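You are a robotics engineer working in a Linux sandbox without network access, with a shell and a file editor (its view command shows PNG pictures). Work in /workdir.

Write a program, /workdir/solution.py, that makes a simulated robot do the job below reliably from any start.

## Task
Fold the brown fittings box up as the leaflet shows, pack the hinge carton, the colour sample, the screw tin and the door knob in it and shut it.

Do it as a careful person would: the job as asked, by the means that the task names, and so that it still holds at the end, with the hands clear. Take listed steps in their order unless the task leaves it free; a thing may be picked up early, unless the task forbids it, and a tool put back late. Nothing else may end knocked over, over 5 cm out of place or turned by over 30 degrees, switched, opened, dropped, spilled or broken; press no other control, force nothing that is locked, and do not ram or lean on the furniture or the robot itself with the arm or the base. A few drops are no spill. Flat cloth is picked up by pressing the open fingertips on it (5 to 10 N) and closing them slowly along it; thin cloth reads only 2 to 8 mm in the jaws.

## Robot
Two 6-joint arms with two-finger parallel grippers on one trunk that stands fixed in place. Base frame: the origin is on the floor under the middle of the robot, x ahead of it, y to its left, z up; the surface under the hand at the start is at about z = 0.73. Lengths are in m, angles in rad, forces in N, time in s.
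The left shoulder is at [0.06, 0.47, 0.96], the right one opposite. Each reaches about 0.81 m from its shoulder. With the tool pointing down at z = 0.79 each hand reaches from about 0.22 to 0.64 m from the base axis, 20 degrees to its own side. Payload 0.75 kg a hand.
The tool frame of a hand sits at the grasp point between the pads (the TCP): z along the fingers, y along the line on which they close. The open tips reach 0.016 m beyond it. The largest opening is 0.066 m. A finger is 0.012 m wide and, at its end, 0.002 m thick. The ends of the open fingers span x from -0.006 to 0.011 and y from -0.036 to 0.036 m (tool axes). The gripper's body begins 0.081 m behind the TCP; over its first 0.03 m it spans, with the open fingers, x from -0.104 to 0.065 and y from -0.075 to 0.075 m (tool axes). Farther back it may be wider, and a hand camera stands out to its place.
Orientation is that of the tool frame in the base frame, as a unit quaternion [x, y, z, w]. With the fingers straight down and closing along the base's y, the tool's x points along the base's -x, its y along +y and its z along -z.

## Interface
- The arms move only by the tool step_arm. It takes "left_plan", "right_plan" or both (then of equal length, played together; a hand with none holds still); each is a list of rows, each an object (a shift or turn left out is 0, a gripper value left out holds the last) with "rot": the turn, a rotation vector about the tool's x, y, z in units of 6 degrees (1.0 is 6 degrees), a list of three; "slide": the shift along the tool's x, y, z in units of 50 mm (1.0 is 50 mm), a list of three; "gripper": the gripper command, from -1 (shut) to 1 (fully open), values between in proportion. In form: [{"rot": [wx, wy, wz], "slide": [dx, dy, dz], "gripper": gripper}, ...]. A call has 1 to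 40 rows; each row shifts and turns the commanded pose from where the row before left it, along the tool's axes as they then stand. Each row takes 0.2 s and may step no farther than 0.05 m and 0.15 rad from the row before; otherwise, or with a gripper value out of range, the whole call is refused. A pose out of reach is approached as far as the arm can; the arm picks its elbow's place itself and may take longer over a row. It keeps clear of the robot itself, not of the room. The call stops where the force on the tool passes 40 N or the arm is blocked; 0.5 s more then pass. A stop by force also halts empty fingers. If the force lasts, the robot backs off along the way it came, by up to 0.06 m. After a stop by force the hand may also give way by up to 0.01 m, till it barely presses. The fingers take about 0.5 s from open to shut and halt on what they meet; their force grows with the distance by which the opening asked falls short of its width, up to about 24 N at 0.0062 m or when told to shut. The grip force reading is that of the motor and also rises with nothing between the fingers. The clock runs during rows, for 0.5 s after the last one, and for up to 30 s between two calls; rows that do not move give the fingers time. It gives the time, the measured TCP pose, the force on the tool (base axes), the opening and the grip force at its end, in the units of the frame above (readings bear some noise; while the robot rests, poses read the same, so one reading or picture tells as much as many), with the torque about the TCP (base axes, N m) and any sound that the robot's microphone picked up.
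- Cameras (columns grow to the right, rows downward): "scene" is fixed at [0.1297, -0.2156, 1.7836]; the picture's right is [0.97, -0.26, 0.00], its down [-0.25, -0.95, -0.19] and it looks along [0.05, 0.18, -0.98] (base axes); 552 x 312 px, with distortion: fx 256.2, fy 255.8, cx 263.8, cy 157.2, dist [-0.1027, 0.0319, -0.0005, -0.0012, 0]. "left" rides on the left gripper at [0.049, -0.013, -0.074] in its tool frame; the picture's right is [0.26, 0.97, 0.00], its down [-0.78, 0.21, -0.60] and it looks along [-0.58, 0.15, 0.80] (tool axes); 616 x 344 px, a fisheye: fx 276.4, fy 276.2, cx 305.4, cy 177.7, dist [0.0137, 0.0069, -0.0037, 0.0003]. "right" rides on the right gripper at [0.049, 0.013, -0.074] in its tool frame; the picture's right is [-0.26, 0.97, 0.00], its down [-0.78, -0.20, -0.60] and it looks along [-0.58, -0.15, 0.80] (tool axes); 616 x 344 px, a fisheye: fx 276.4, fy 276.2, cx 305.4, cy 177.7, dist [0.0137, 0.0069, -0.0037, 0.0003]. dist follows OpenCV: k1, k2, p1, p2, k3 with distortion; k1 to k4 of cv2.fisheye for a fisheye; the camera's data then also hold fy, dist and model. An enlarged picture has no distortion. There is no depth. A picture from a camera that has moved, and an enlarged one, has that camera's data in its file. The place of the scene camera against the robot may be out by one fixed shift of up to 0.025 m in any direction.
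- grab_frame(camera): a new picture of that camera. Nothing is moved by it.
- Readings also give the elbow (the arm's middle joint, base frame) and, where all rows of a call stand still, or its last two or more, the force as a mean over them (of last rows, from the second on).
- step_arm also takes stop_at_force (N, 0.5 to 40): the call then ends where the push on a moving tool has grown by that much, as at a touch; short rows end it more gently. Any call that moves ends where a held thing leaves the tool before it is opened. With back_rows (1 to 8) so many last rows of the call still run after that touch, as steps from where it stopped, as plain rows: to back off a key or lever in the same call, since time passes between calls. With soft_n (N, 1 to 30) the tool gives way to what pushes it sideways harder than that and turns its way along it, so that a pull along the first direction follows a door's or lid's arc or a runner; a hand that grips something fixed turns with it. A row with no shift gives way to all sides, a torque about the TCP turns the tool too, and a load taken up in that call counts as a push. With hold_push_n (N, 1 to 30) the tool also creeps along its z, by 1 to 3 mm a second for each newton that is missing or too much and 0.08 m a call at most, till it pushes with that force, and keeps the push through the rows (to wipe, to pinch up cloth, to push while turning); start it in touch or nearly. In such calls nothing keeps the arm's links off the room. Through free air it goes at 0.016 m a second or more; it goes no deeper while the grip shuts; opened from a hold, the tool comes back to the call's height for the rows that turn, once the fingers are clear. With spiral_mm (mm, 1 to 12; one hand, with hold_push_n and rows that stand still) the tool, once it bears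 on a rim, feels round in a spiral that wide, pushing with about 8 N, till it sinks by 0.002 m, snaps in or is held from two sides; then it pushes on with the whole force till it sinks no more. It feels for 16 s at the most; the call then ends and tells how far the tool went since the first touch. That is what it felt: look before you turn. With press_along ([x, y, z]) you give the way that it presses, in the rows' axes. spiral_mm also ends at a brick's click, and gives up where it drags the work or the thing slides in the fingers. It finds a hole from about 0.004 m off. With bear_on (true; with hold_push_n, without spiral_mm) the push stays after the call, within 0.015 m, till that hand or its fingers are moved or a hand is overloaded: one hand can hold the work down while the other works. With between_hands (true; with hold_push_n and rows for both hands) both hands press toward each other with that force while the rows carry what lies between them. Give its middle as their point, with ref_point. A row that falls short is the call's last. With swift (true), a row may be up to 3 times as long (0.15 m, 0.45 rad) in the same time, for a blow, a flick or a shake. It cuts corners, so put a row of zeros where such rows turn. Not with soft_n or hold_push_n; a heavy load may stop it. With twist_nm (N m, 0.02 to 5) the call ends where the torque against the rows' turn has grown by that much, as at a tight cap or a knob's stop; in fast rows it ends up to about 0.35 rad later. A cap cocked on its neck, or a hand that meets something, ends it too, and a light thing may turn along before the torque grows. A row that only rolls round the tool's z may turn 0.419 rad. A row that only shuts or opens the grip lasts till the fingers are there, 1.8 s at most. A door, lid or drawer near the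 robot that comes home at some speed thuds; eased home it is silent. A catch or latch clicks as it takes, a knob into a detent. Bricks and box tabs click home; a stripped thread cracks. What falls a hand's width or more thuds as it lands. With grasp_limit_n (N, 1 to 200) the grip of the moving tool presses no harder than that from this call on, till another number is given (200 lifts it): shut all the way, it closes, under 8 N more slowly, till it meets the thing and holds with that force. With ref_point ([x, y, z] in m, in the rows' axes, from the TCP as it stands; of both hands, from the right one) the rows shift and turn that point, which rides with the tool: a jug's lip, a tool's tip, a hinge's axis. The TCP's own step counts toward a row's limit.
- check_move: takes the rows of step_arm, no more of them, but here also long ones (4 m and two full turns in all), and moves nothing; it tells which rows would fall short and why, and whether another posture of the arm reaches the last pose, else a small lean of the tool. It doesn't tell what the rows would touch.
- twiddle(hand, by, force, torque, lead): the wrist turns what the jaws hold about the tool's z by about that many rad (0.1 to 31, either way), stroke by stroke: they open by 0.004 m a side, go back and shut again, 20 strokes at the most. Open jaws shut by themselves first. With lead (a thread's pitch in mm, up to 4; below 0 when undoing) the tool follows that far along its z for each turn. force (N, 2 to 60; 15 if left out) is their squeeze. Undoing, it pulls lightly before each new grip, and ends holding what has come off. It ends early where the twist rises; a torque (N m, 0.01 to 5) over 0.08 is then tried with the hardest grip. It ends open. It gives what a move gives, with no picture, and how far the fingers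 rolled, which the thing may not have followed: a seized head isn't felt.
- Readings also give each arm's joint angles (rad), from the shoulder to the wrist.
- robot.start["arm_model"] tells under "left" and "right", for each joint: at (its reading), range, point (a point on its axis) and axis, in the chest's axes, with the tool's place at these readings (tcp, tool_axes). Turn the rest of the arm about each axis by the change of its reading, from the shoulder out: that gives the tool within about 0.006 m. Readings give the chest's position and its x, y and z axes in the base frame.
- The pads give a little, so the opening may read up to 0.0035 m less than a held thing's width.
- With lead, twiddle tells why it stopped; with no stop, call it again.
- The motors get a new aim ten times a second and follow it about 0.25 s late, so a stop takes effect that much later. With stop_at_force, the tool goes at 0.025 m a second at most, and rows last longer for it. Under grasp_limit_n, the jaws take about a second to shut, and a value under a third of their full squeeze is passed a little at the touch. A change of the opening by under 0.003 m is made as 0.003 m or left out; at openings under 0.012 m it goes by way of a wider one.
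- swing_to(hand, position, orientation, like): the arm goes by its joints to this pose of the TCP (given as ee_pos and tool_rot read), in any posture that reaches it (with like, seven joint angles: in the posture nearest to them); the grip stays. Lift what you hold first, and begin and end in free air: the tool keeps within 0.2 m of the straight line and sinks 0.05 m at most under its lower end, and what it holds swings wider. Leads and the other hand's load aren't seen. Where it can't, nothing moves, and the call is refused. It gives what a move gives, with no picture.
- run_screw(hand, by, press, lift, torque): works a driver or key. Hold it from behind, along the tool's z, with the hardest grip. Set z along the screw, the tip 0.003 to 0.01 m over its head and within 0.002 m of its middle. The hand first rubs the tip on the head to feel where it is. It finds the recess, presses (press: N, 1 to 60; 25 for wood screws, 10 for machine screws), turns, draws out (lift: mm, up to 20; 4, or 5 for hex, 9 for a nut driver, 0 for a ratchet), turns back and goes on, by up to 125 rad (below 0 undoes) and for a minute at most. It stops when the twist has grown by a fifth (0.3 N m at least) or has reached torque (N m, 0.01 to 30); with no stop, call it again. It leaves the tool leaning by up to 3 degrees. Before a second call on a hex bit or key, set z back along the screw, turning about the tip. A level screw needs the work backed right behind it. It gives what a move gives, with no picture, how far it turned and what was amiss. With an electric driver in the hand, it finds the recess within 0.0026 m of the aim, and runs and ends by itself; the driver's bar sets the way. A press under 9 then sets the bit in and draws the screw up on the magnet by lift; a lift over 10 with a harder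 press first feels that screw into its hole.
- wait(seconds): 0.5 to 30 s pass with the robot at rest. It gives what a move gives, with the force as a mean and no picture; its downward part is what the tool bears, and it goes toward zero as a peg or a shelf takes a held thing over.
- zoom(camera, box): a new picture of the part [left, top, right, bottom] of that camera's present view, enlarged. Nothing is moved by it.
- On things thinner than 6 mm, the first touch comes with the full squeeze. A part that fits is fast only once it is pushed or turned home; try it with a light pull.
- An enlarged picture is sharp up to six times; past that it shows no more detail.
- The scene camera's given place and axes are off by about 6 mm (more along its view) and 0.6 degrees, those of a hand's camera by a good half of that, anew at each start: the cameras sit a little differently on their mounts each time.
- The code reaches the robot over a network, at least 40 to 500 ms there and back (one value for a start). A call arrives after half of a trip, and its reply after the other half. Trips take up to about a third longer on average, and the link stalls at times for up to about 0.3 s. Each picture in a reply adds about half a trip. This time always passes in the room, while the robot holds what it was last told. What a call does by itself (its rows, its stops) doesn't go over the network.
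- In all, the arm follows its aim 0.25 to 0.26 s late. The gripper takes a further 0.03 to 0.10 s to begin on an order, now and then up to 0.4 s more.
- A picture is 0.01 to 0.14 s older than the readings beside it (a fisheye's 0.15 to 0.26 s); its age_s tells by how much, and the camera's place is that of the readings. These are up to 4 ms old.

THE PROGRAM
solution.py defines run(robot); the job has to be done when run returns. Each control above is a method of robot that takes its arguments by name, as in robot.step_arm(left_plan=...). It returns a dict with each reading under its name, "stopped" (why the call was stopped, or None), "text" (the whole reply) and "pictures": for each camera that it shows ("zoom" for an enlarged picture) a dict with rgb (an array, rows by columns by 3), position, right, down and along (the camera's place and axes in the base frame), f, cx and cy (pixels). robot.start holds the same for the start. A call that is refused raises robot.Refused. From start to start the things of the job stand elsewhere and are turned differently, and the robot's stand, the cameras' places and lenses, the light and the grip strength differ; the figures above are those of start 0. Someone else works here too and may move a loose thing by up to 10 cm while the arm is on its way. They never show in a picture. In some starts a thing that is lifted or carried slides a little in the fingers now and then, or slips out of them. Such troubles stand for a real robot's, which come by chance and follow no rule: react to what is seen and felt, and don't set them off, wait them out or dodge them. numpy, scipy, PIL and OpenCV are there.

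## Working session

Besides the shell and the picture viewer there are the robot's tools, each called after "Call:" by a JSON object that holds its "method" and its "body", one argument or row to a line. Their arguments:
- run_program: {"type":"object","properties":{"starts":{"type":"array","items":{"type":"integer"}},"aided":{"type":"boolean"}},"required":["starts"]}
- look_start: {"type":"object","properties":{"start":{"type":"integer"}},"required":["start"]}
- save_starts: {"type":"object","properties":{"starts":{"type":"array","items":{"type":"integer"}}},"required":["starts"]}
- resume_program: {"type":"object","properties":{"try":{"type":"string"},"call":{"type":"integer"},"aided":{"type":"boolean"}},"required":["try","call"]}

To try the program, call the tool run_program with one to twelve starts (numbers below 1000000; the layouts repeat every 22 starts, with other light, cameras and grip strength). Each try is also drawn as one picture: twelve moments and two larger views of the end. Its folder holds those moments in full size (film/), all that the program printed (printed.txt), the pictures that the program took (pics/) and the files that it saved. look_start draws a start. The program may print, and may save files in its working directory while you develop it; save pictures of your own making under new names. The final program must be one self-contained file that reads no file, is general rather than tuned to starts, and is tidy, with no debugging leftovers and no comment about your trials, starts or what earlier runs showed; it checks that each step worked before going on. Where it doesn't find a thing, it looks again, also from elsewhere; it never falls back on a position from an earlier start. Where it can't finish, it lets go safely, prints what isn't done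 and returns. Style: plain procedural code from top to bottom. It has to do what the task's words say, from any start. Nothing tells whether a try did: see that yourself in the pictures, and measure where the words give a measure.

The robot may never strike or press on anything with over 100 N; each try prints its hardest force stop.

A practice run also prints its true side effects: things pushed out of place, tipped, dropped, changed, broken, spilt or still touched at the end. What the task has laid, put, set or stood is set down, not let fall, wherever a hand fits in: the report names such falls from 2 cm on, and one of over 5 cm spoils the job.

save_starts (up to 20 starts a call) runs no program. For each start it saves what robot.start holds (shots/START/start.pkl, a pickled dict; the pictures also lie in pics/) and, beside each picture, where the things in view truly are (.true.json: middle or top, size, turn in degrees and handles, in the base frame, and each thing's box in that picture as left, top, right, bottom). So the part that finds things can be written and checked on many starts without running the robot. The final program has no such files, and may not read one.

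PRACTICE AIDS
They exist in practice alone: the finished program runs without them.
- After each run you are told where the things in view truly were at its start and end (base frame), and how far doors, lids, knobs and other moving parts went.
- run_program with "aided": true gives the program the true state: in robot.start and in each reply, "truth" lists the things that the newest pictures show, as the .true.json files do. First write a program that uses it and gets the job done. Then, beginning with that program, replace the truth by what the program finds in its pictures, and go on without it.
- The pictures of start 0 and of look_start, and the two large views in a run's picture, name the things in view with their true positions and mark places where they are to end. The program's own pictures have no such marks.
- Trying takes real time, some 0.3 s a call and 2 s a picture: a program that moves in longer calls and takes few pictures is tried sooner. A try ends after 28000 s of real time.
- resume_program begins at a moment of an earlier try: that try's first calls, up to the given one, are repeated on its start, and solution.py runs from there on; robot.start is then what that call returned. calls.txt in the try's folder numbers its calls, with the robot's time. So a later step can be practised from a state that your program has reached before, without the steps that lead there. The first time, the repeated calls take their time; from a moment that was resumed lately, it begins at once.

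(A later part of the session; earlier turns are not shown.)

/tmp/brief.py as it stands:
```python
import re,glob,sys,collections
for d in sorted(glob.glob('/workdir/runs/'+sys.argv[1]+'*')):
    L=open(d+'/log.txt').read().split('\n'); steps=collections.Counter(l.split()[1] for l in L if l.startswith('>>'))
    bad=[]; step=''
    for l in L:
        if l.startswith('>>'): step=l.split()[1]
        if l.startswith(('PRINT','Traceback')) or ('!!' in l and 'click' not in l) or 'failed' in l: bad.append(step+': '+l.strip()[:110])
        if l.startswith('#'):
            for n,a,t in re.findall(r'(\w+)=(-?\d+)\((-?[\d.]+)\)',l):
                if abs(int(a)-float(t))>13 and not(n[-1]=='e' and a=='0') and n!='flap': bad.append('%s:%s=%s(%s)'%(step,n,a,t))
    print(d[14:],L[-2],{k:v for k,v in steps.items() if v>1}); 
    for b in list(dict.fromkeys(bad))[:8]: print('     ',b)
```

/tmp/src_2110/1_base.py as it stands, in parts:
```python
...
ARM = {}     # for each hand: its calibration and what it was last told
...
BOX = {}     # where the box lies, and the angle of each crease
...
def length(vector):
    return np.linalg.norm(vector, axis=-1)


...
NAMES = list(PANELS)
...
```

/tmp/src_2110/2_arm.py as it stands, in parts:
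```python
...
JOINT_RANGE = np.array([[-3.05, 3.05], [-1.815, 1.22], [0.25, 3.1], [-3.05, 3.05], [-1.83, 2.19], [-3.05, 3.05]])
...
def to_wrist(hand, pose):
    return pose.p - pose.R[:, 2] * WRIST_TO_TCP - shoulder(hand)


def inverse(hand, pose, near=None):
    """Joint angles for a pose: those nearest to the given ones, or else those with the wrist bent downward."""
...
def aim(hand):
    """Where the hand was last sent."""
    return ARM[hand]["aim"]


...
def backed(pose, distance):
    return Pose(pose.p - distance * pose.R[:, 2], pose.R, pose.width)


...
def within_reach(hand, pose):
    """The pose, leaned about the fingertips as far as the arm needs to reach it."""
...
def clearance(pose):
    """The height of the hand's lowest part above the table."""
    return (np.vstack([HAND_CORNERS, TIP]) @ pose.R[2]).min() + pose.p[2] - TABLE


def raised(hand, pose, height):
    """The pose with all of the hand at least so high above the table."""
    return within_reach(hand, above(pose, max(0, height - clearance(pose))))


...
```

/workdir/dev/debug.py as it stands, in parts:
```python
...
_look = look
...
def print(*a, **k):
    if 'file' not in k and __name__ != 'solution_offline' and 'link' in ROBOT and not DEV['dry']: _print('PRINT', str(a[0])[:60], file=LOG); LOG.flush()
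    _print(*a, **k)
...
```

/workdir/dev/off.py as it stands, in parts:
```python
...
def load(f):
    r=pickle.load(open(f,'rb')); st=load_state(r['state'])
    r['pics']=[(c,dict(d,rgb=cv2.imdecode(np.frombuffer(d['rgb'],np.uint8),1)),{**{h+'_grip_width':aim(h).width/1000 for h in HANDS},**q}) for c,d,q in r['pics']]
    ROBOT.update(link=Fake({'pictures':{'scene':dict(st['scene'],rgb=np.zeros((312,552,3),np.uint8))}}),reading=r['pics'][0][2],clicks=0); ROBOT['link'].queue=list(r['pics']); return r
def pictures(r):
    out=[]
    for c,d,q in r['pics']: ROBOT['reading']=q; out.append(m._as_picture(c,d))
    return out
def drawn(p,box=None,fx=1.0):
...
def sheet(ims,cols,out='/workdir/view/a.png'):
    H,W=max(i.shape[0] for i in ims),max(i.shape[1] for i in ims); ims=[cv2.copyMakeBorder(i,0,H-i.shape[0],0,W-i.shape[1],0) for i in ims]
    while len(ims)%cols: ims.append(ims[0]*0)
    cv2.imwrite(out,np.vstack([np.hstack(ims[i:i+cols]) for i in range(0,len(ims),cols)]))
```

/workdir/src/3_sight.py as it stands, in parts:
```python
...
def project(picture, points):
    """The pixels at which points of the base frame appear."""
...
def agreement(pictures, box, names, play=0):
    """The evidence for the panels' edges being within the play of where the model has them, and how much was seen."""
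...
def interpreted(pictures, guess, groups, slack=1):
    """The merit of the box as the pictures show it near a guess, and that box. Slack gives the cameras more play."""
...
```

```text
truly, at the end (base frame, m): brown fittings box middle [0.394, 0.051, 0.731], turned 180.0 degrees; brown fittings box inside top [0.394, 0.049, 0.733], turned 180.0 degrees; brown fittings box wall top middle [0.394, 0.135, 0.783], turned to 84.1 degrees (shut 90.0, open 0.0); brown fittings box back wall middle [0.394, -0.036, 0.757], turned to 87.7 degrees (shut 90.0, open 0.0); brown fittings box front wall middle [0.394, 0.138, 0.757], turned to 89.5 degrees (shut 90.0, open 0.0); brown fittings box inner wall middle [0.394, 0.131, 0.758], turned to 95.0 degrees (shut 90.0, open 0.0); brown fittings box right back ear middle [0.331, -0.032, 0.757], turned to 89.5 degrees (shut 90.0, open 0.0); brown fittings box lid flap middle [0.394, 0.126, 0.755], turned to 85.2 degrees (shut 90.0, open 0.0); brown fittings box lid middle [0.394, 0.044, 0.779], turned to 94.6 degrees (shut 90.0, open 0.0); brown fittings box right lid wing middle [0.308, 0.047, 0.759], turned to 93.4 degrees (shut 90.0, open 0.0); brown fittings box right side middle [0.302, 0.051, 0.757], turned to 89.9 degrees (shut 90.0, open 0.0); brown fittings box left lid wing middle [0.479, 0.047, 0.759], turned to 95.2 degrees (shut 90.0, open 0.0); brown fittings box left side middle [0.485, 0.051, 0.757], turned to 90.4 degrees (shut 90.0, open 0.0); leaflet middle [0.747, -0.094, 0.863], turned -80.0 degrees
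truly, parts that move: brown fittings box right lid wing turns from 90 (shut) to 0 (open) degrees: 0 at the start, 0 to 158.7 on the way, 93.4 at the end; brown fittings box lid turns from 90 (shut) to 0 (open) degrees: 0 at the start, -9.3 to 94.6 on the way, 94.6 at the end; brown fittings box right front ear turns from 90 (shut) to 0 (open) degrees: -0 at the start, -40 to 150.4 on the way, 89.6 at the end; brown fittings box lid flap turns from 90 (shut) to 0 (open) degrees: 0 at the start, -20.1 to 113.4 on the way, 85.2 at the end; brown fittings box right back ear turns from 90 (shut) to 0 (open) degrees: 0 at the start, -39.9 to 149.4 on the way, 89.5 at the end; brown fittings box front wall turns from 90 (shut) to 0 (open) degrees: -0 at the start, -0 to 90.5 on the way, 89.5 at the end; brown fittings box wall top turns from 90 (shut) to 0 (open) degrees: -0 at the start, -0 to 97.9 on the way, 84.1 at the end; brown fittings box inner wall turns from 90 (shut) to 0 (open) degrees: -0 at the start, -0 to 110.4 on the way, 95 at the end

start 182: the program ran to its end; ended at 1347 s after 551 calls; force stops 0; side effects: none; picture: runs/098_start182/film.png
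truly, at the start (base frame, m): brown fittings box middle [0.47, -0.011, 0.731], turned 13.0 degrees; hinge carton middle [0.512, -0.386, 0.741], turned 114.0 degrees; brown fittings box inside top [0.469, -0.01, 0.733], turned 13.0 degrees; colour sample middle [0.38, -0.342, 0.739], turned -96.0 degrees; screw tin middle [0.292, 0.396, 0.74], turned -64.0 degrees; door knob middle [0.388, 0.434, 0.741], turned 66.0 degrees; brown fittings box left front ear middle [0.381, -0.148, 0.731], turned to -0.0 degrees (shut 90.0, open 0.0); brown fittings box left side middle [0.356, -0.038, 0.731], turned to 0.0 degrees (shut 90.0, open 0.0); brown fittings box front wall middle [0.495, -0.121, 0.731], turned to -0.0 degrees (shut 90.0, open 0.0); brown fittings box wall top middle [0.502, -0.149, 0.731], turned to -0.0 degrees (shut 90.0, open 0.0); brown fittings box left lid wing middle [0.315, 0.181, 0.731], turned to 0.0 degrees (shut 90.0, open 0.0); brown fittings box left back ear middle [0.33, 0.071, 0.731], turned to 0.0 degrees (shut 90.0, open 0.0); brown fittings box inner wall middle [0.508, -0.177, 0.731], turned to -0.0 degrees (shut 90.0, open 0.0); brown fittings box lid middle [0.42, 0.202, 0.731], turned to 0.0 degrees (shut 90.0, open 0.0); brown fittings box back wall middle [0.444, 0.098, 0.731], turned to -0.0 degrees (shut 90.0, open 0.0); brown fittings box lid flap middle [0.397, 0.302, 0.731], turned to 0.0 degrees (shut 90.0, open 0.0)
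truly, at the end (base frame, m): brown fittings box middle [0.395, -0.047, 0.731], turned 1.0 degrees; brown fittings box wall top middle [0.397, -0.13, 0.783], turned to 87.4 degrees (shut 90.0, open 0.0); brown fittings box front wall middle [0.397, -0.134, 0.757], turned to 89.4 degrees (shut 90.0, open 0.0); brown fittings box back wall middle [0.393, 0.041, 0.757], turned to 87.7 degrees (shut 90.0, open 0.0); brown fittings box inner wall middle [0.397, -0.127, 0.758], turned to 91.8 degrees (shut 90.0, open 0.0); brown fittings box left back ear middle [0.331, 0.035, 0.757], turned to 89.5 degrees (shut 90.0, open 0.0); brown fittings box lid middle [0.395, -0.04, 0.779], turned to 94.6 degrees (shut 90.0, open 0.0); brown fittings box left lid wing middle [0.311, -0.044, 0.759], turned to 98.2 degrees (shut 90.0, open 0.0); brown fittings box left side middle [0.304, -0.049, 0.757], turned to 90.1 degrees (shut 90.0, open 0.0); brown fittings box right lid wing middle [0.481, -0.04, 0.759], turned to 92.7 degrees (shut 90.0, open 0.0); brown fittings box right side middle [0.487, -0.045, 0.757], turned to 90.0 degrees (shut 90.0, open 0.0); concealed hinge middle [0.325, -0.615, 0.752], turned -90.0 degrees; concealed hinge middle [0.445, -0.615, 0.752], turned -90.0 degrees; hinge holder middle [0.383, -0.615, 0.742], turned -90.0 degrees; leaflet middle [0.734, -0.081, 0.863], turned -86.0 degrees
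truly, parts that move: brown fittings box left front ear turns from 90 (shut) to 0 (open) degrees: -0 at the start, -43.9 to 150.2 on the way, 89.6 at the end; brown fittings box left side turns from 90 (shut) to 0 (open) degrees: 0 at the start, 0 to 150.5 on the way, 90.1 at the end; brown fittings box front wall turns from 90 (shut) to 0 (open) degrees: -0 at the start, -0 to 90.5 on the way, 89.4 at the end; brown fittings box wall top turns from 90 (shut) to 0 (open) degrees: -0 at the start, -0 to 97.7 on the way, 87.4 at the end; brown fittings box left lid wing turns from 90 (shut) to 0 (open) degrees: 0 at the start, 0 to 168 on the way, 98.2 at the end; brown fittings box left back ear turns from 90 (shut) to 0 (open) degrees: 0 at the start, -43.8 to 150.8 on the way, 89.5 at the end; brown fittings box inner wall turns from 90 (shut) to 0 (open) degrees: -0 at the start, -0 to 108.1 on the way, 91.8 at the end; brown fittings box lid turns from 90 (shut) to 0 (open) degrees: 0 at the start, -7.6 to 94.6 on the way, 94.6 at the end

start 183: the program ran to its end; ended at 1159 s after 562 calls; force stops 0; side effects: none; picture: runs/098_start183/film.png
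truly, at the start (base frame, m): brown fittings box middle [0.41, -0.045, 0.731], turned 163.0 degrees; hinge carton middle [0.6, -0.426, 0.741], turned 69.0 degrees; brown fittings box inside top [0.409, -0.047, 0.733], turned 163.0 degrees; colour sample middle [0.343, -0.493, 0.739], turned 145.0 degrees; screw tin middle [0.315, 0.197, 0.74], turned 130.0 degrees; door knob middle [0.363, 0.266, 0.741], turned 94.0 degrees; brown fittings box lid middle [0.346, -0.255, 0.731], turned to 0.0 degrees (shut 90.0, open 0.0); brown fittings box back wall middle [0.377, -0.153, 0.731], turned to -0.0 degrees (shut 90.0, open 0.0); brown fittings box left lid wing middle [0.447, -0.29, 0.731], turned to 0.0 degrees (shut 90.0, open 0.0); brown fittings box right lid wing middle [0.243, -0.227, 0.731], turned to 0.0 degrees (shut 90.0, open 0.0); brown fittings box left back ear middle [0.489, -0.186, 0.731], turned to 0.0 degrees (shut 90.0, open 0.0); brown fittings box right back ear middle [0.265, -0.118, 0.731], turned to 0.0 degrees (shut 90.0, open 0.0); brown fittings box right front ear middle [0.331, 0.096, 0.731], turned to -0.0 degrees (shut 90.0, open 0.0); brown fittings box lid flap middle [0.316, -0.353, 0.731], turned to 0.0 degrees (shut 90.0, open 0.0); brown fittings box right side middle [0.298, -0.011, 0.731], turned to 0.0 degrees (shut 90.0, open 0.0); brown fittings box front wall middle [0.443, 0.062, 0.731], turned to -0.0 degrees (shut 90.0, open 0.0)
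truly, at the end (base frame, m): brown fittings box middle [0.387, 0.057, 0.731], turned -177.0 degrees; brown fittings box wall top middle [0.382, 0.14, 0.783], turned to 85.2 degrees (shut 90.0, open 0.0); brown fittings box back wall middle [0.391, -0.03, 0.757], turned to 87.7 degrees (shut 90.0, open 0.0); brown fittings box front wall middle [0.382, 0.144, 0.757], turned to 89.5 degrees (shut 90.0, open 0.0); brown fittings box inner wall middle [0.383, 0.137, 0.758], turned to 94.0 degrees (shut 90.0, open 0.0); brown fittings box left back ear middle [0.453, -0.023, 0.756], turned to 89.5 degrees (shut 90.0, open 0.0); brown fittings box lid middle [0.387, 0.05, 0.779], turned to 94.6 degrees (shut 90.0, open 0.0); brown fittings box right lid wing middle [0.3, 0.048, 0.759], turned to 90.2 degrees (shut 90.0, open 0.0); brown fittings box right side middle [0.295, 0.052, 0.757], turned to 90.0 degrees (shut 90.0, open 0.0); brown fittings box left lid wing middle [0.474, 0.057, 0.759], turned to 89.6 degrees (shut 90.0, open 0.0); brown fittings box left side middle [0.477, 0.062, 0.757], turned to 91.2 degrees (shut 90.0, open 0.0); leaflet middle [0.767, -0.076, 0.863], turned -105.0 degrees
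truly, parts that move: brown fittings box lid turns from 90 (shut) to 0 (open) degrees: 0 at the start, -11.5 to 94.6 on the way, 94.6 at the end; brown fittings box back wall turns from 90 (shut) to 0 (open) degrees: -0 at the start, -0.9 to 90.5 on the way, 87.7 at the end; brown fittings box left lid wing turns from 90 (shut) to 0 (open) degrees: 0 at the start, 0 to 154 on the way, 89.6 at the end; brown fittings box right lid wing turns from 90 (shut) to 0 (open) degrees: 0 at the start, -0.2 to 156.6 on the way, 90.2 at the end; brown fittings box left back ear turns from 90 (shut) to 0 (open) degrees: 0 at the start, -50.5 to 149.1 on the way, 89.5 at the end; brown fittings box right back ear turns from 90 (shut) to 0 (open) degrees: 0 at the start, -50.8 to 150.5 on the way, 89.5 at the end; brown fittings box right front ear turns from 90 (shut) to 0 (open) degrees: -0 at the start, -50.8 to 150.2 on the way, 89.6 at the end; brown fittings box lid flap turns from 90 (shut) to 0 (open) degrees: 0 at the start, -19.1 to 109.6 on the way, 85.1 at the end

start 184: the program ran to its end; ended at 1351 s after 613 calls; force stops 0; side effects: none; picture: runs/098_start184/film.png
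truly, at the start (base frame, m): brown fittings box middle [0.505, 0.004, 0.731], turned -177.0 degrees; hinge carton middle [0.43, -0.497, 0.741], turned 8.0 degrees; brown fittings box inside top [0.505, 0.003, 0.733], turned -177.0 degrees; colour sample middle [0.528, -0.404, 0.739], turned 163.0 degrees; screw tin middle [0.381, 0.349, 0.74], turned -87.0 degrees; door knob middle [0.278, 0.182, 0.741], turned -82.0 degrees; brown fittings box right lid wing middle [0.408, -0.223, 0.731], turned to 0.0 degrees (shut 90.0, open 0.0); brown fittings box right front ear middle [0.383, 0.111, 0.731], turned to -0.0 degrees (shut 90.0, open 0.0); brown fittings box right back ear middle [0.393, -0.113, 0.731], turned to 0.0 degrees (shut 90.0, open 0.0); brown fittings box right side middle [0.388, -0.001, 0.731], turned to 0.0 degrees (shut 90.0, open 0.0); brown fittings box lid middle [0.515, -0.215, 0.731], turned to 0.0 degrees (shut 90.0, open 0.0); brown fittings box front wall middle [0.5, 0.117, 0.731], turned to -0.0 degrees (shut 90.0, open 0.0); brown fittings box wall top middle [0.499, 0.145, 0.731], turned to -0.0 degrees (shut 90.0, open 0.0); brown fittings box inner wall middle [0.497, 0.174, 0.731], turned to -0.0 degrees (shut 90.0, open 0.0); brown fittings box lid flap middle [0.52, -0.317, 0.731], turned to 0.0 degrees (shut 90.0, open 0.0); brown fittings box back wall middle [0.51, -0.108, 0.731], turned to -0.0 degrees (shut 90.0, open 0.0)
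truly, at the end (base frame, m): brown fittings box middle [0.398, 0.045, 0.731], turned -175.0 degrees; brown fittings box wall top middle [0.391, 0.128, 0.783], turned to 86.6 degrees (shut 90.0, open 0.0); brown fittings box back wall middle [0.405, -0.042, 0.757], turned to 87.6 degrees (shut 90.0, open 0.0); brown fittings box front wall middle [0.391, 0.131, 0.757], turned to 89.4 degrees (shut 90.0, open 0.0); brown fittings box inner wall middle [0.391, 0.124, 0.758], turned to 92.6 degrees (shut 90.0, open 0.0); brown fittings box right back ear middle [0.342, -0.043, 0.757], turned to 89.5 degrees (shut 90.0, open 0.0); brown fittings box lid flap middle [0.392, 0.12, 0.759], turned to 86.4 degrees (shut 90.0, open 0.0); brown fittings box lid middle [0.398, 0.038, 0.781], turned to 93.3 degrees (shut 90.0, open 0.0); brown fittings box right lid wing middle [0.314, 0.034, 0.761], turned to 98.1 degrees (shut 90.0, open 0.0); brown fittings box right side middle [0.307, 0.037, 0.757], turned to 89.9 degrees (shut 90.0, open 0.0); brown fittings box left lid wing middle [0.482, 0.048, 0.761], turned to 98.1 degrees (shut 90.0, open 0.0); brown fittings box left side middle [0.489, 0.052, 0.757], turned to 90.8 degrees (shut 90.0, open 0.0); leaflet middle [0.781, -0.053, 0.863], turned -94.0 degrees; concealed hinge middle [0.375, -0.615, 0.752], turned -90.0 degrees; hinge holder middle [0.433, -0.615, 0.742], turned -90.0 degrees
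truly, parts that move: brown fittings box right lid wing turns from 90 (shut) to 0 (open) degrees: 0 at the start, 0 to 169.3 on the way, 98.1 at the end; brown fittings box right front ear turns from 90 (shut) to 0 (open) degrees: -0 at the start, -52.7 to 149.9 on the way, 89.6 at the end; brown fittings box right back ear turns from 90 (shut) to 0 (open) degrees: 0 at the start, -52.7 to 149.3 on the way, 89.5 at the end; brown fittings box right side turns from 90 (shut) to 0 (open) degrees: 0 at the start, 0 to 152.9 on the way, 89.9 at the end; brown fittings box lid turns from 90 (shut) to 0 (open) degrees: 0 at the start, -9.7 to 93.3 on the way, 93.3 at the end; brown fittings box front wall turns from 90 (shut) to 0 (open) degrees: -0 at the start, -0 to 90.5 on the way, 89.4 at the end; brown fittings box wall top turns from 90 (shut) to 0 (open) degrees: -0 at the start, -0 to 98 on the way, 86.6 at the end; brown fittings box inner wall turns from 90 (shut) to 0 (open) degrees: -0 at the start, -0 to 108.7 on the way, 92.6 at the end

start 185: the program ran to its end; ended at 1252 s after 568 calls; force stops 0; side effects: none; picture: runs/098_start185/film.png
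truly, at the start (base frame, m): brown fittings box middle [0.454, 0.073, 0.731], turned -175.0 degrees; hinge carton middle [0.514, -0.366, 0.741], turned 147.0 degrees; brown fittings box inside top [0.455, 0.072, 0.733], turned -175.0 degrees; colour sample middle [0.332, -0.374, 0.739], turned 44.0 degrees; screw tin middle [0.626, 0.203, 0.74], turned -38.0 degrees; door knob middle [0.569, 0.41, 0.741], turned 113.0 degrees; brown fittings box right front ear middle [0.328, 0.175, 0.731], turned to -0.0 degrees (shut 90.0, open 0.0); brown fittings box front wall middle [0.444, 0.185, 0.731], turned to -0.0 degrees (shut 90.0, open 0.0); brown fittings box wall top middle [0.442, 0.214, 0.731], turned to -0.0 degrees (shut 90.0, open 0.0); brown fittings box inner wall middle [0.439, 0.242, 0.731], turned to -0.0 degrees (shut 90.0, open 0.0); brown fittings box right side middle [0.338, 0.063, 0.731], turned to 0.0 degrees (shut 90.0, open 0.0); brown fittings box right lid wing middle [0.368, -0.158, 0.731], turned to 0.0 degrees (shut 90.0, open 0.0); brown fittings box left front ear middle [0.561, 0.196, 0.731], turned to -0.0 degrees (shut 90.0, open 0.0); brown fittings box right back ear middle [0.348, -0.048, 0.731], turned to 0.0 degrees (shut 90.0, open 0.0); brown fittings box left side middle [0.571, 0.084, 0.731], turned to 0.0 degrees (shut 90.0, open 0.0); brown fittings box lid middle [0.474, -0.145, 0.731], turned to 0.0 degrees (shut 90.0, open 0.0)
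truly, at the end (base frame, m): brown fittings box middle [0.39, 0.046, 0.731], turned 180.0 degrees; brown fittings box inside top [0.39, 0.045, 0.733], turned 180.0 degrees; brown fittings box wall top middle [0.391, 0.13, 0.783], turned to 85.9 degrees (shut 90.0, open 0.0); brown fittings box front wall middle [0.391, 0.133, 0.757], turned to 89.4 degrees (shut 90.0, open 0.0); brown fittings box back wall middle [0.39, -0.041, 0.757], turned to 87.7 degrees (shut 90.0, open 0.0); brown fittings box right front ear middle [0.328, 0.13, 0.757], turned to 89.6 degrees (shut 90.0, open 0.0); brown fittings box inner wall middle [0.391, 0.126, 0.758], turned to 93.2 degrees (shut 90.0, open 0.0); brown fittings box right back ear middle [0.327, -0.037, 0.757], turned to 89.5 degrees (shut 90.0, open 0.0); brown fittings box lid flap middle [0.391, 0.121, 0.755], turned to 85.2 degrees (shut 90.0, open 0.0); brown fittings box lid middle [0.39, 0.039, 0.779], turned to 94.6 degrees (shut 90.0, open 0.0); brown fittings box right lid wing middle [0.305, 0.042, 0.759], turned to 95.4 degrees (shut 90.0, open 0.0); brown fittings box right side middle [0.299, 0.047, 0.757], turned to 89.7 degrees (shut 90.0, open 0.0); brown fittings box left lid wing middle [0.476, 0.041, 0.759], turned to 92.6 degrees (shut 90.0, open 0.0); brown fittings box left side middle [0.482, 0.046, 0.757], turned to 89.7 degrees (shut 90.0, open 0.0); concealed hinge middle [0.375, -0.565, 0.752], turned -90.0 degrees; leaflet middle [0.758, -0.109, 0.863], turned -85.0 degrees
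truly, parts that move: brown fittings box right front ear turns from 90 (shut) to 0 (open) degrees: -0 at the start, -39.7 to 149.8 on the way, 89.6 at the end; brown fittings box front wall turns from 90 (shut) to 0 (open) degrees: -0 at the start, -0 to 90.6 on the way, 89.4 at the end; brown fittings box wall top turns from 90 (shut) to 0 (open) degrees: -0 at the start, -0 to 97.5 on the way, 85.9 at the end; brown fittings box inner wall turns from 90 (shut) to 0 (open) degrees: -0 at the start, -0 to 108.8 on the way, 93.2 at the end; brown fittings box right side turns from 90 (shut) to 0 (open) degrees: 0 at the start, 0 to 149.6 on the way, 89.7 at the end; brown fittings box right lid wing turns from 90 (shut) to 0 (open) degrees: 0 at the start, -0.2 to 172 on the way, 95.4 at the end; brown fittings box left front ear turns from 90 (shut) to 0 (open) degrees: -0 at the start, -26.6 to 150.3 on the way, 89.6 at the end; brown fittings box right back ear turns from 90 (shut) to 0 (open) degrees: 0 at the start, -39.7 to 150.3 on the way, 89.5 at the end

start 186: the program ran to its end; ended at 1238 s after 577 calls; force stops 0; side effects: none; picture: runs/098_start186/film.png
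truly, at the start (base frame, m): brown fittings box middle [0.417, 0.033, 0.731], turned -163.0 degrees; hinge carton middle [0.687, -0.239, 0.741], turned 166.0 degrees; brown fittings box inside top [0.418, 0.032, 0.733], turned -163.0 degrees; colour sample middle [0.361, -0.436, 0.739], turned -59.0 degrees; screw tin middle [0.398, 0.269, 0.74], turned 140.0 degrees; door knob middle [0.318, 0.394, 0.741], turned 170.0 degrees; brown fittings box inner wall middle [0.367, 0.195, 0.731], turned to -0.0 degrees (shut 90.0, open 0.0); brown fittings box wall top middle [0.375, 0.168, 0.731], turned to -0.0 degrees (shut 90.0, open 0.0); brown fittings box left front ear middle [0.496, 0.176, 0.731], turned to -0.0 degrees (shut 90.0, open 0.0); brown fittings box front wall middle [0.384, 0.141, 0.731], turned to -0.0 degrees (shut 90.0, open 0.0); brown fittings box left side middle [0.529, 0.068, 0.731], turned to 0.0 degrees (shut 90.0, open 0.0); brown fittings box right front ear middle [0.272, 0.106, 0.731], turned to -0.0 degrees (shut 90.0, open 0.0); brown fittings box right back ear middle [0.339, -0.108, 0.731], turned to 0.0 degrees (shut 90.0, open 0.0); brown fittings box right side middle [0.306, -0.002, 0.731], turned to 0.0 degrees (shut 90.0, open 0.0); brown fittings box right lid wing middle [0.382, -0.211, 0.731], turned to 0.0 degrees (shut 90.0, open 0.0); brown fittings box back wall middle [0.451, -0.074, 0.731], turned to -0.0 degrees (shut 90.0, open 0.0)
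truly, at the end (base frame, m): brown fittings box middle [0.387, 0.064, 0.731], turned -177.0 degrees; brown fittings box wall top middle [0.383, 0.147, 0.783], turned to 86.5 degrees (shut 90.0, open 0.0); brown fittings box front wall middle [0.383, 0.151, 0.757], turned to 89.5 degrees (shut 90.0, open 0.0); brown fittings box back wall middle [0.392, -0.024, 0.757], turned to 87.6 degrees (shut 90.0, open 0.0); brown fittings box inner wall middle [0.383, 0.144, 0.758], turned to 92.7 degrees (shut 90.0, open 0.0); brown fittings box lid flap middle [0.384, 0.139, 0.758], turned to 86.2 degrees (shut 90.0, open 0.0); brown fittings box lid middle [0.388, 0.057, 0.781], turned to 93.6 degrees (shut 90.0, open 0.0); brown fittings box right lid wing middle [0.302, 0.056, 0.761], turned to 94.8 degrees (shut 90.0, open 0.0); brown fittings box right side middle [0.296, 0.06, 0.757], turned to 89.9 degrees (shut 90.0, open 0.0); brown fittings box left lid wing middle [0.471, 0.064, 0.761], turned to 99.2 degrees (shut 90.0, open 0.0); brown fittings box left side middle [0.478, 0.068, 0.757], turned to 91.0 degrees (shut 90.0, open 0.0); concealed hinge middle [0.375, -0.565, 0.752], turned -90.0 degrees; hinge holder middle [0.433, -0.565, 0.742], turned -90.0 degrees; concealed hinge middle [0.495, -0.565, 0.752], turned -90.0 degrees; leaflet middle [0.756, 0.052, 0.863], turned -105.0 degrees
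truly, parts that move: brown fittings box inner wall turns from 90 (shut) to 0 (open) degrees: -0 at the start, -0 to 106.9 on the way, 92.7 at the end; brown fittings box wall top turns from 90 (shut) to 0 (open) degrees: -0 at the start, -0 to 97.6 on the way, 86.5 at the end; brown fittings box left front ear turns from 90 (shut) to 0 (open) degrees: -0 at the start, -57.4 to 150.6 on the way, 89.6 at the end; brown fittings box front wall turns from 90 (shut) to 0 (open) degrees: -0 at the start, -0 to 90.5 on the way, 89.5 at the end; brown fittings box left side turns from 90 (shut) to 0 (open) degrees: 0 at the start, 0 to 154.2 on the way, 91 at the end; brown fittings box right front ear turns from 90 (shut) to 0 (open) degrees: -0 at the start, -58.8 to 150.8 on the way, 89.6 at the end; brown fittings box right back ear turns from 90 (shut) to 0 (open) degrees: 0 at the start, -58.7 to 150.5 on the way, 89.5 at the end; brown fittings box right side turns from 90 (shut) to 0 (open) degrees: 0 at the start, 0 to 154.9 on the way, 89.9 at the end

start 187: the program ran to its end; ended at 1138 s after 555 calls; force stops 0; side effects: none; picture: runs/098_start187/film.png
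truly, at the start (base frame, m): brown fittings box middle [0.319, -0.029, 0.731], turned 179.0 degrees; hinge carton middle [0.384, -0.436, 0.741], turned -152.0 degrees; brown fittings box inside top [0.319, -0.031, 0.733], turned 179.0 degrees; colour sample middle [0.27, -0.468, 0.739], turned 53.0 degrees; screw tin middle [0.638, 0.087, 0.74], turned -122.0 degrees; door knob middle [0.301, 0.352, 0.741], turned -16.0 degrees; brown fittings box front wall middle [0.32, 0.083, 0.731], turned to -0.0 degrees (shut 90.0, open 0.0); brown fittings box wall top middle [0.32, 0.112, 0.731], turned to -0.0 degrees (shut 90.0, open 0.0); brown fittings box right front ear middle [0.203, 0.084, 0.731], turned to -0.0 degrees (shut 90.0, open 0.0); brown fittings box right side middle [0.201, -0.028, 0.731], turned to -0.0 degrees (shut 90.0, open 0.0); brown fittings box inner wall middle [0.321, 0.14, 0.731], turned to -0.0 degrees (shut 90.0, open 0.0); brown fittings box left lid wing middle [0.423, -0.253, 0.731], turned to 0.0 degrees (shut 90.0, open 0.0); brown fittings box left front ear middle [0.437, 0.082, 0.731], turned to -0.0 degrees (shut 90.0, open 0.0); brown fittings box left side middle [0.436, -0.031, 0.731], turned to 0.0 degrees (shut 90.0, open 0.0); brown fittings box lid flap middle [0.315, -0.351, 0.731], turned to 0.0 degrees (shut 90.0, open 0.0); brown fittings box back wall middle [0.317, -0.142, 0.731], turned to -0.0 degrees (shut 90.0, open 0.0)
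truly, at the end (base frame, m): brown fittings box middle [0.398, 0.053, 0.731], turned 180.0 degrees; brown fittings box wall top middle [0.398, 0.137, 0.783], turned to 82.9 degrees (shut 90.0, open 0.0); brown fittings box back wall middle [0.398, -0.034, 0.757], turned to 87.7 degrees (shut 90.0, open 0.0); brown fittings box front wall middle [0.398, 0.14, 0.757], turned to 89.5 degrees (shut 90.0, open 0.0); brown fittings box inner wall middle [0.398, 0.133, 0.758], turned to 96.2 degrees (shut 90.0, open 0.0); brown fittings box right back ear middle [0.335, -0.03, 0.757], turned to 89.5 degrees (shut 90.0, open 0.0); brown fittings box lid flap middle [0.398, 0.128, 0.755], turned to 85.1 degrees (shut 90.0, open 0.0); brown fittings box lid middle [0.398, 0.046, 0.779], turned to 94.6 degrees (shut 90.0, open 0.0); brown fittings box right lid wing middle [0.313, 0.049, 0.759], turned to 94.6 degrees (shut 90.0, open 0.0); brown fittings box right side middle [0.307, 0.053, 0.757], turned to 90.0 degrees (shut 90.0, open 0.0); brown fittings box left lid wing middle [0.483, 0.049, 0.759], turned to 96.4 degrees (shut 90.0, open 0.0); brown fittings box left side middle [0.489, 0.053, 0.757], turned to 91.1 degrees (shut 90.0, open 0.0); leaflet middle [0.697, -0.199, 0.863], turned -81.0 degrees
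truly, parts that move: brown fittings box front wall turns from 90 (shut) to 0 (open) degrees: -0 at the start, -0 to 90.5 on the way, 89.5 at the end; brown fittings box wall top turns from 90 (shut) to 0 (open) degrees: -0 at the start, -0 to 97.9 on the way, 82.9 at the end; brown fittings box right front ear turns from 90 (shut) to 0 (open) degrees: -0 at the start, -53.3 to 150.5 on the way, 89.6 at the end; brown fittings box right side turns from 90 (shut) to 0 (open) degrees: -0 at the start, -0 to 153.1 on the way, 90 at the end; brown fittings box inner wall turns from 90 (shut) to 0 (open) degrees: -0 at the start, -0 to 109.9 on the way, 96.2 at the end; brown fittings box left lid wing turns from 90 (shut) to 0 (open) degrees: 0 at the start, -0.1 to 161.5 on the way, 96.4 at the end; brown fittings box left front ear turns from 90 (shut) to 0 (open) degrees: -0 at the start, -70.2 to 150.9 on the way, 89.6 at the end; brown fittings box left side turns from 90 (shut) to 0 (open) degrees: 0 at the start, 0 to 158.1 on the way, 91.1 at the end
```

```bash
cd /workdir; python3 /tmp/brief.py 098 | cut -c1-400; sed -n '/raise_back/,$p' runs/098_start180/log.txt | cut -c1-200
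```

```text
098_start176 END t1356 calls 557 cpu 32 {}
098_start177 END t1284 calls 593 cpu 33 {}
098_start178 END t1196 calls 541 cpu 33 {'drag_blank': 2}
098_start179 END t1115 calls 522 cpu 32 {'drag_blank': 2}
098_start180 END t856 calls 410 cpu 30 {'fold_wing_1': 4}
      fold_wing_1: look failed the box is not to be seen
      fold_wing_1: PRINT the box is not to be seen; looking again
      fold_wing_1: PRINT Not done: folding the box, packing it, shutting it; the righ
098_start181 END t1149 calls 518 cpu 30 {}
098_start182 END t1346 calls 551 cpu 34 {'drag_blank': 2}
098_start183 END t1158 calls 562 cpu 32 {'drag_blank': 2}
098_start184 END t1350 calls 613 cpu 34 {'drag_blank': 2, 'fold_side_-1': 2}
098_start185 END t1251 calls 568 cpu 33 {'drag_blank': 2, 'fold_side_-1': 2}
      drag_blank:ns=26(0.5)
      fold_side_-1:ns=24(0.5)
      fold_side_-1:nbe=-5(-20.5)
098_start186 END t1238 calls 577 cpu 37 {'drag_blank': 2, 'pack_hingecarton': 2}
098_start187 END t1137 calls 555 cpu 33 {'pack_screwtin': 2}
>> raise_back call 309 t614
#313 t620 look box 392 38 94.8 err 0.7 -0.3 -0.2 
#329 t669 look box 391 38 94.7 err 0.1 0.2 -0.3 bw=32(32.7) lid=0(-0.7)
>> fold_wing_1 call 329 t669
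#333 t675 look box 391 38 94.6 err 0.1 0.3 -0.4 
   look failed the box is not to be seen
PRINT the box is not to be seen; looking again
#350 t718 look box 390 41 94.4 err 0.1 -0.2 0.4 bw=31(32.2) fw=2(0.1)
>> fold_wing_1 call 350 t718
#354 t723 look box 391 41 94.3 err 1.2 0.3 0.3 
   look failed the box is not to be seen
PRINT the box is not to be seen; looking again
#371 t766 look box 389 45 94.2 err 0.4 0.2 0.2 bw=31(31.7) fw=0(0.1)
>> fold_wing_1 call 371 t766
#375 t771 look box 389 46 94.1 err 0.1 0.6 0.1 
   look failed the box is not to be seen
PRINT the box is not to be seen; looking again
#392 t814 look box 389 49 93.8 err 0.3 1.1 -0.2 bw=30(31.4) fw=0(0.1)
>> fold_wing_1 call 392 t814
#396 t820 look box 389 48 93.9 err -0.3 0.0 -0.1 
   look failed the box is not to be seen
PRINT the box is not to be seen; looking again
PRINT Not done: folding the box, packing it, shutting it; the righ
END t856 calls 410 cpu 30
```

```bash
cd /workdir && cat > /tmp/q13.py <<'P'
import sys; sys.path.insert(0,'/workdir/dev'); from off import *
ims=[]
for f in sorted(glob.glob('/workdir/runs/%s/rec_*_look.pkl'%sys.argv[1])):
    n=pickle.load(open(f,'rb'))['state']['n']
    if int(sys.argv[2])<=n<=int(sys.argv[3]):
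        r=load(f); print(f,n,[c for c,_,_ in r['pics']],r['groups'])
        ps=pictures(r); ps=[p for i,p in enumerate(ps) if i==0 or p['camera']!='scene'][:3]
        s,box=interpreted(ps,BOX,r['groups']); print('merit %.2f'%s,[np.round(agreement([p],box,NAMES),1).tolist() for p in ps],{k:round(v) for k,v in box['angles'].items() if 'ear' not in k}, r['truth'] and {k:v for k,v in r['truth']['angles'].items() if 'ear' not in k})
        ims+=[drawn(p,box,0.85) for p in ps]
        while len(ims)%3: ims.append(ims[-1]*0)
sheet(ims,3)
P
python3 /tmp/q13.py 098_start180 326 350
```

```text
/workdir/runs/098_start180/rec_052_look.pkl 327 ['scene', 'left', 'right'] ({'back wall': (0, 70), 'lid': (-8, 12)},)
merit 0.53 [[174.7, 286.1], [37.6, 105.3], [89.9, 177.7]] {'front wall': 90, 'wall top': 88, 'inner wall': 91, 'back wall': 32, 'lid': 0, 'flap': 0, 'far side': 90, 'far wing': 0} {'inner wall': 92.6, 'wall top': 86.6, 'front wall': 89.4, 'back wall': 32.7, 'lid': -0.7, 'flap': 1.1, 'far wing': 0.1, 'far side': 89.9}
/workdir/runs/098_start180/rec_053_look.pkl 330 ['scene', 'left', 'right'] ()
merit 0.55 [[115.1, 192.9], [34.3, 70.4], [89.3, 177.4]] {'front wall': 90, 'wall top': 88, 'inner wall': 91, 'back wall': 32, 'lid': 0, 'flap': 0, 'far side': 90, 'far wing': 0} {'inner wall': 92.6, 'wall top': 86.6, 'front wall': 89.4, 'back wall': 32.7, 'lid': -0.7, 'flap': 1.1, 'far wing': 0.1, 'far side': 89.9}
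/workdir/runs/098_start180/rec_054_look.pkl 338 ['scene', 'right', 'scene'] ({'back wall': (np.float64(26.173837325894695), np.float64(38.173837325894695))},)
merit 0.14 [[-16.0, 23.3], [40.7, 146.6]] {'front wall': 90, 'wall top': 88, 'inner wall': 91, 'back wall': 32, 'lid': 0, 'flap': 0, 'far side': 90, 'far wing': 0} {'inner wall': 93.5, 'wall top': 87.1, 'front wall': 90.0, 'lid': -0.9, 'flap': 1.1, 'far wing': 0.1, 'far side': 89.9}
/workdir/runs/098_start180/rec_055_look.pkl 348 ['scene', 'left', 'right'] ({'back wall': (15, 60)}, {'far wing': (0, 120)})
merit 0.52 [[169.6, 283.5], [36.7, 105.7], [87.7, 180.2]] {'front wall': 90, 'wall top': 88, 'inner wall': 91, 'back wall': 31, 'lid': 0, 'flap': 0, 'far side': 90, 'far wing': 2} {'inner wall': 93.0, 'wall top': 86.2, 'front wall': 89.5, 'back wall': 32.2, 'lid': -1.1, 'flap': 1.1, 'far wing': 0.1}
```

View /workdir/view/a.png

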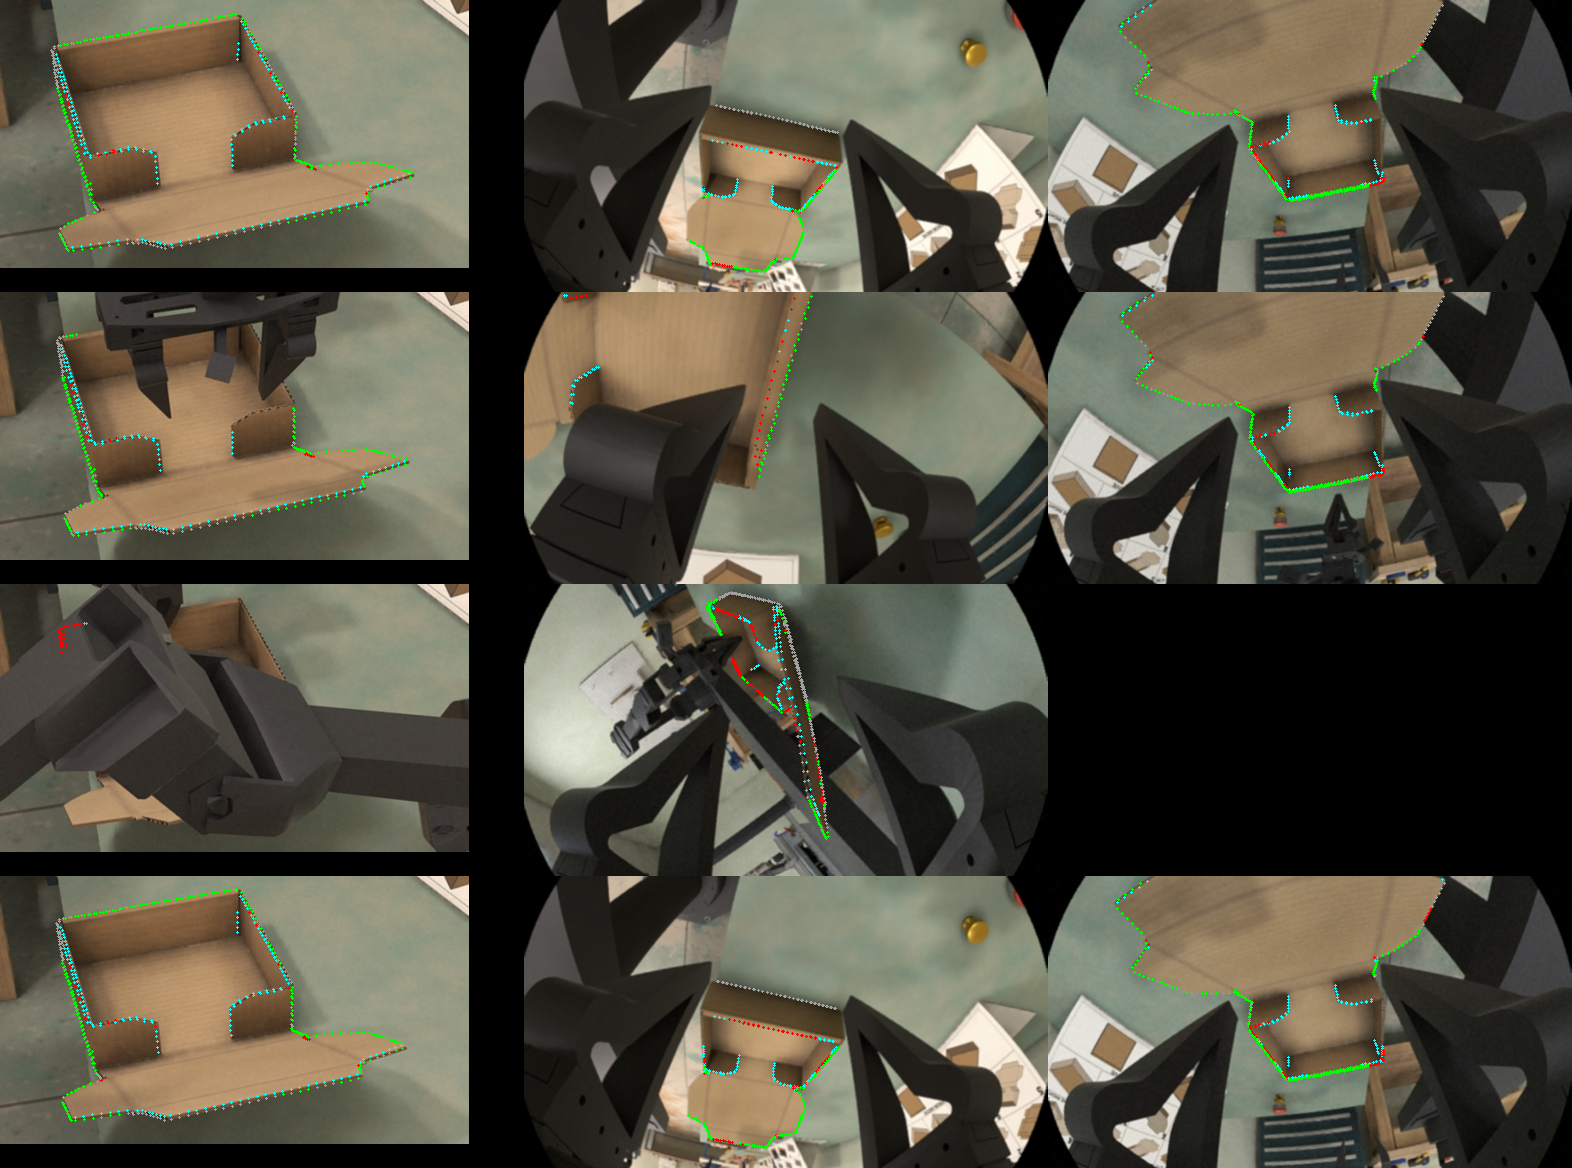

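```bash
cd /workdir && cat > /tmp/q14.py <<'P'
import sys; sys.path.insert(0,'/workdir/dev'); from off import *
fs=sorted(glob.glob('/workdir/runs/098_start180/rec_*_look.pkl'))
r=load(fs[-1]); ps=pictures(r); p=ps[0]
im=drawn(p,BOX,1.6)
for *c,rad in p['spheres']:
    c=np.array(c); px=project(p,c[None])[0]; rr=rad*p['f']/length(c-p['position'])
    cv2.circle(im,(int(px[0]*1.6),int(px[1]*1.6)),int(rr*1.6),(0,255,255),1)
print(p['f'], np.percentile(p['light'],[20,50,80,95]))
sheet([im,cv2.resize(np.dstack([p['dark']*255]*3).astype(np.uint8),None,fx=1.6,fy=1.6)],2)
h='right'; print('q',ARM[h]['q']*57.3, 'clear',clearance(aim(h)), aim(h).p, aim(h).R[:,2])
a=within_reach(h,backed(aim(h),50)); b=raised(h,a,120)
for pose in (a,b,raised(h,b,260)): print(inverse(h,pose,ARM[h]['q'])*57.3, clearance(pose), length(to_wrist(h,pose)))
print(JOINT_RANGE.T*57.3)
P
python3 /tmp/q14.py
```

```text
1273.3 [4.  4.4 4.9 5. ]
q [  5.6  56.1  57.9  57.7  91.  160.2] clear 99.79768901900877 [ 550.7 -252.1  859.8] [-0.3  0.8 -0.5]
[  1.3  57.1  50.9  56.4  97.6 163. ] 123.83891430743347 569.9859102672945
[  1.3  57.1  50.9  56.4  97.6 163. ] 123.83891430743347 569.9859102672945
[  1.3  46.7  43.4  58.4 104.3 173.6] 265.80998134522065 582.234427985615
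[[-174.8 -104.    14.3 -174.8 -104.9 -174.8]
 [ 174.8   69.9  177.6  174.8  125.5  174.8]]
```

View /workdir/view/a.png

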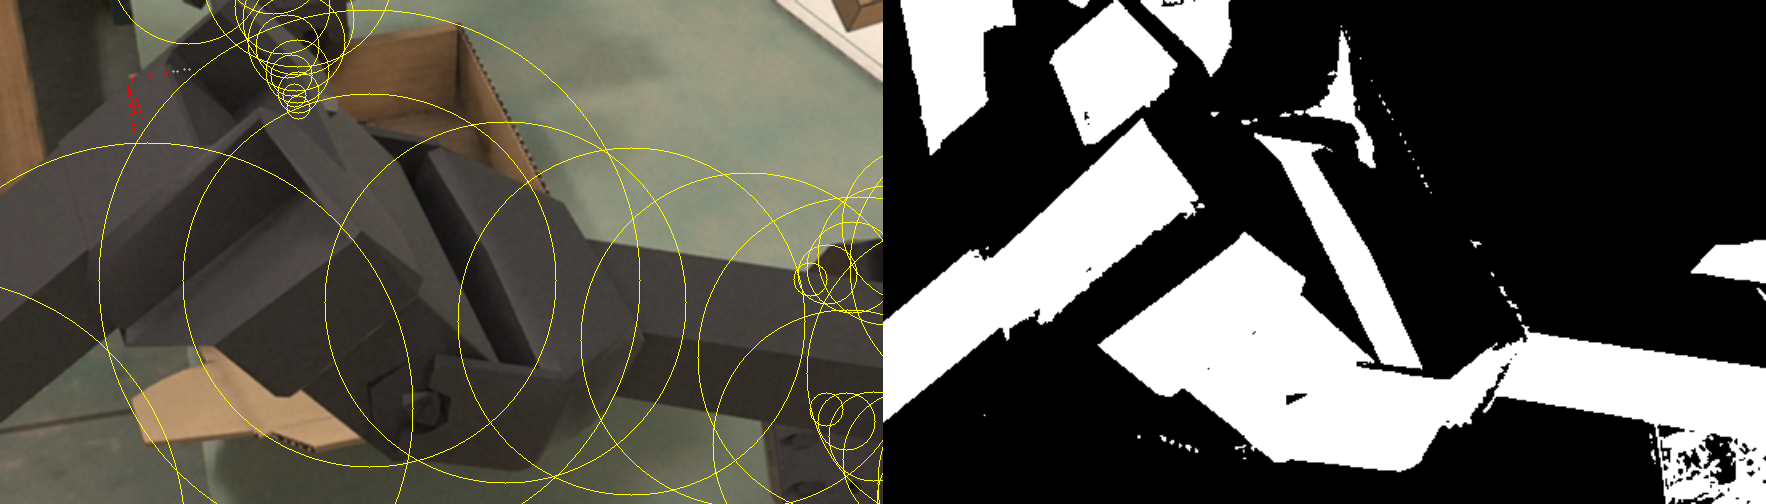

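```bash
cd /workdir && sed -n '/fold_side_-1/,/fold_side_1/p' runs/098_start185/log.txt | cut -c1-160; sed -n '/fold_side_-1/,/fold_side_1/p' runs/098_start184/log.txt | cut -c1-160; grep -n -A6 "pack_hingecarton" runs/098_start186/log.txt | cut -c1-160|head -20;  grep -n -A6 "pack_screwtin" runs/098_start187/log.txt | cut -c1-160 | head -20
```

```text
>> fold_side_-1 call 46 t84
#50 t88 look box 395 33 91.7 err 1.9 0.2 -0.3 
#63 t110 look box 397 35 91.4 err 1.7 2.0 0.4 ns=2(0.9)
#71 t126 look box 398 34 90.9 err 2.0 1.6 -0.1 ns=8(0.2)
#82 t144 look box 398 34 90.8 err 1.7 1.7 -0.2 ns=2(0.5)
#88 t157 look box 398 35 90.8 err 2.0 3.0 -0.2 ns=9(0.5)
>> drag_blank call 88 t157
#92 t162 look box 398 35 90.8 err 1.6 2.8 -0.2 ns=7(0.5)
#102 t180 look box 386 36 91.0 err 2.1 1.6 -0.0 
#107 t189 look box 386 36 91.0 err 2.3 1.8 -0.0 nfe=-5(0.0) ns=26(0.5) nbe=-9(0.0)
>> fold_side_-1 call 107 t189
#111 t193 look box 385 34 91.1 err 0.8 -0.3 0.1 nfe=-5(0.0) ns=24(0.5) nbe=-7(0.0)
#122 t214 look box 386 35 90.9 err 1.6 1.9 -0.1 nfe=-5(0.0) ns=26(19.1) nbe=-5(0.0)
#140 t257 look box 388 35 90.5 err 2.2 2.8 0.5 nfe=-8(-20.5) ns=89(88.9) nbe=-5(-20.5)
#145 t266 look box 388 35 90.4 err 1.5 2.9 0.4 nfe=-20(-20.5) ns=89(88.9) nbe=-20(-20.5)
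>> fold_side_1 call 145 t266
>> fold_side_-1 call 93 t166
#97 t171 look box 398 38 92.0 err -0.1 2.5 -0.0 
#107 t191 look box 397 37 91.9 err -0.2 2.6 -0.1 ns=0(0.0)
#116 t208 look box 396 36 91.8 err -1.1 2.5 0.8 ns=0(0.0)
#124 t224 look box 396 36 91.8 err -1.1 2.4 0.8 ns=0(0.0)
#130 t238 look box 397 35 91.7 err -0.4 1.5 0.7 ns=0(0.0)
>> drag_blank call 130 t238
#134 t243 look box 397 36 91.7 err -0.0 1.7 0.7 
#144 t262 look box 383 36 92.0 err -0.3 0.9 0.0 
#149 t271 look box 382 36 92.0 err -0.6 1.0 -0.0 nfe=0(0.0) nbe=0(0.0) ns=0(0.0)
>> fold_side_-1 call 149 t271
#153 t276 look box 382 38 91.9 err -1.2 2.7 -0.1 
#165 t298 look box 383 36 91.8 err 0.2 1.1 -0.2 ns=16(21.5)
#187 t347 look box 382 36 91.5 err -0.9 1.6 0.5 nfe=0(-28.3) nbe=0(-28.3) ns=92(90.8)
#192 t356 look box 383 35 91.5 err -0.4 1.4 0.5 nfe=-29(-28.3) nbe=-28(-28.3) ns=92(90.8)
>> fold_side_1 call 192 t356
70:>> pack_hingecarton call 428 t948
71->> park_hingecarton call 432 t957
72-   spot hinge carton right [ 684. -245.] err [-3. -6.] -1
73-   spot hinge carton right [ 684. -246.] err [-3. -7.] -1
74-   spot hinge carton right [ 591. -262.] err [-1. -7.] -1
75:>> pack_hingecarton call 451 t992
76-   spot hinge carton right [ 591. -261.] err [-1. -6.] -1
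77-   spot hinge carton right [ 591. -261.] err [-1. -6.] -1
78-   spot hinge carton right [432.4  23.7] err [ 1.4 -1.3] -1
79-#475 t1035 look box 394 45 93.0 err 2.6 -5.6 -1.0 
80->> pack_coloursample call 475 t1035
81-   spot colour sample right [ 357. -440.] err [-4. -4.] -1
74:>> pack_screwtin call 457 t962
75->> park_screwtin call 461 t970
76-   spot screw tin left [628.  85.] err [-10.  -2.] 0
77-   spot screw tin left [645.  74.] err [  7. -13.] 0
78-   spot screw tin left [574. 232.] err [  1. -13.] 0
79:>> pack_screwtin call 481 t999
80-   spot screw tin left [567. 243.] err [-6. -2.] 0
81-   spot screw tin left [568. 244.] err [-5. -1.] 0
82-   spot screw tin left [357.6  77.4] err [-6.4 -2.6] 0
83-#506 t1037 look box 392 48 90.3 err -7.6 1.4 0.3 wt=88(82.9) iw=91(96.2)
84->> pack_doorknob call 506 t1037
85-   spot door knob left [546. 339.] err [-5. -2.] 0
```

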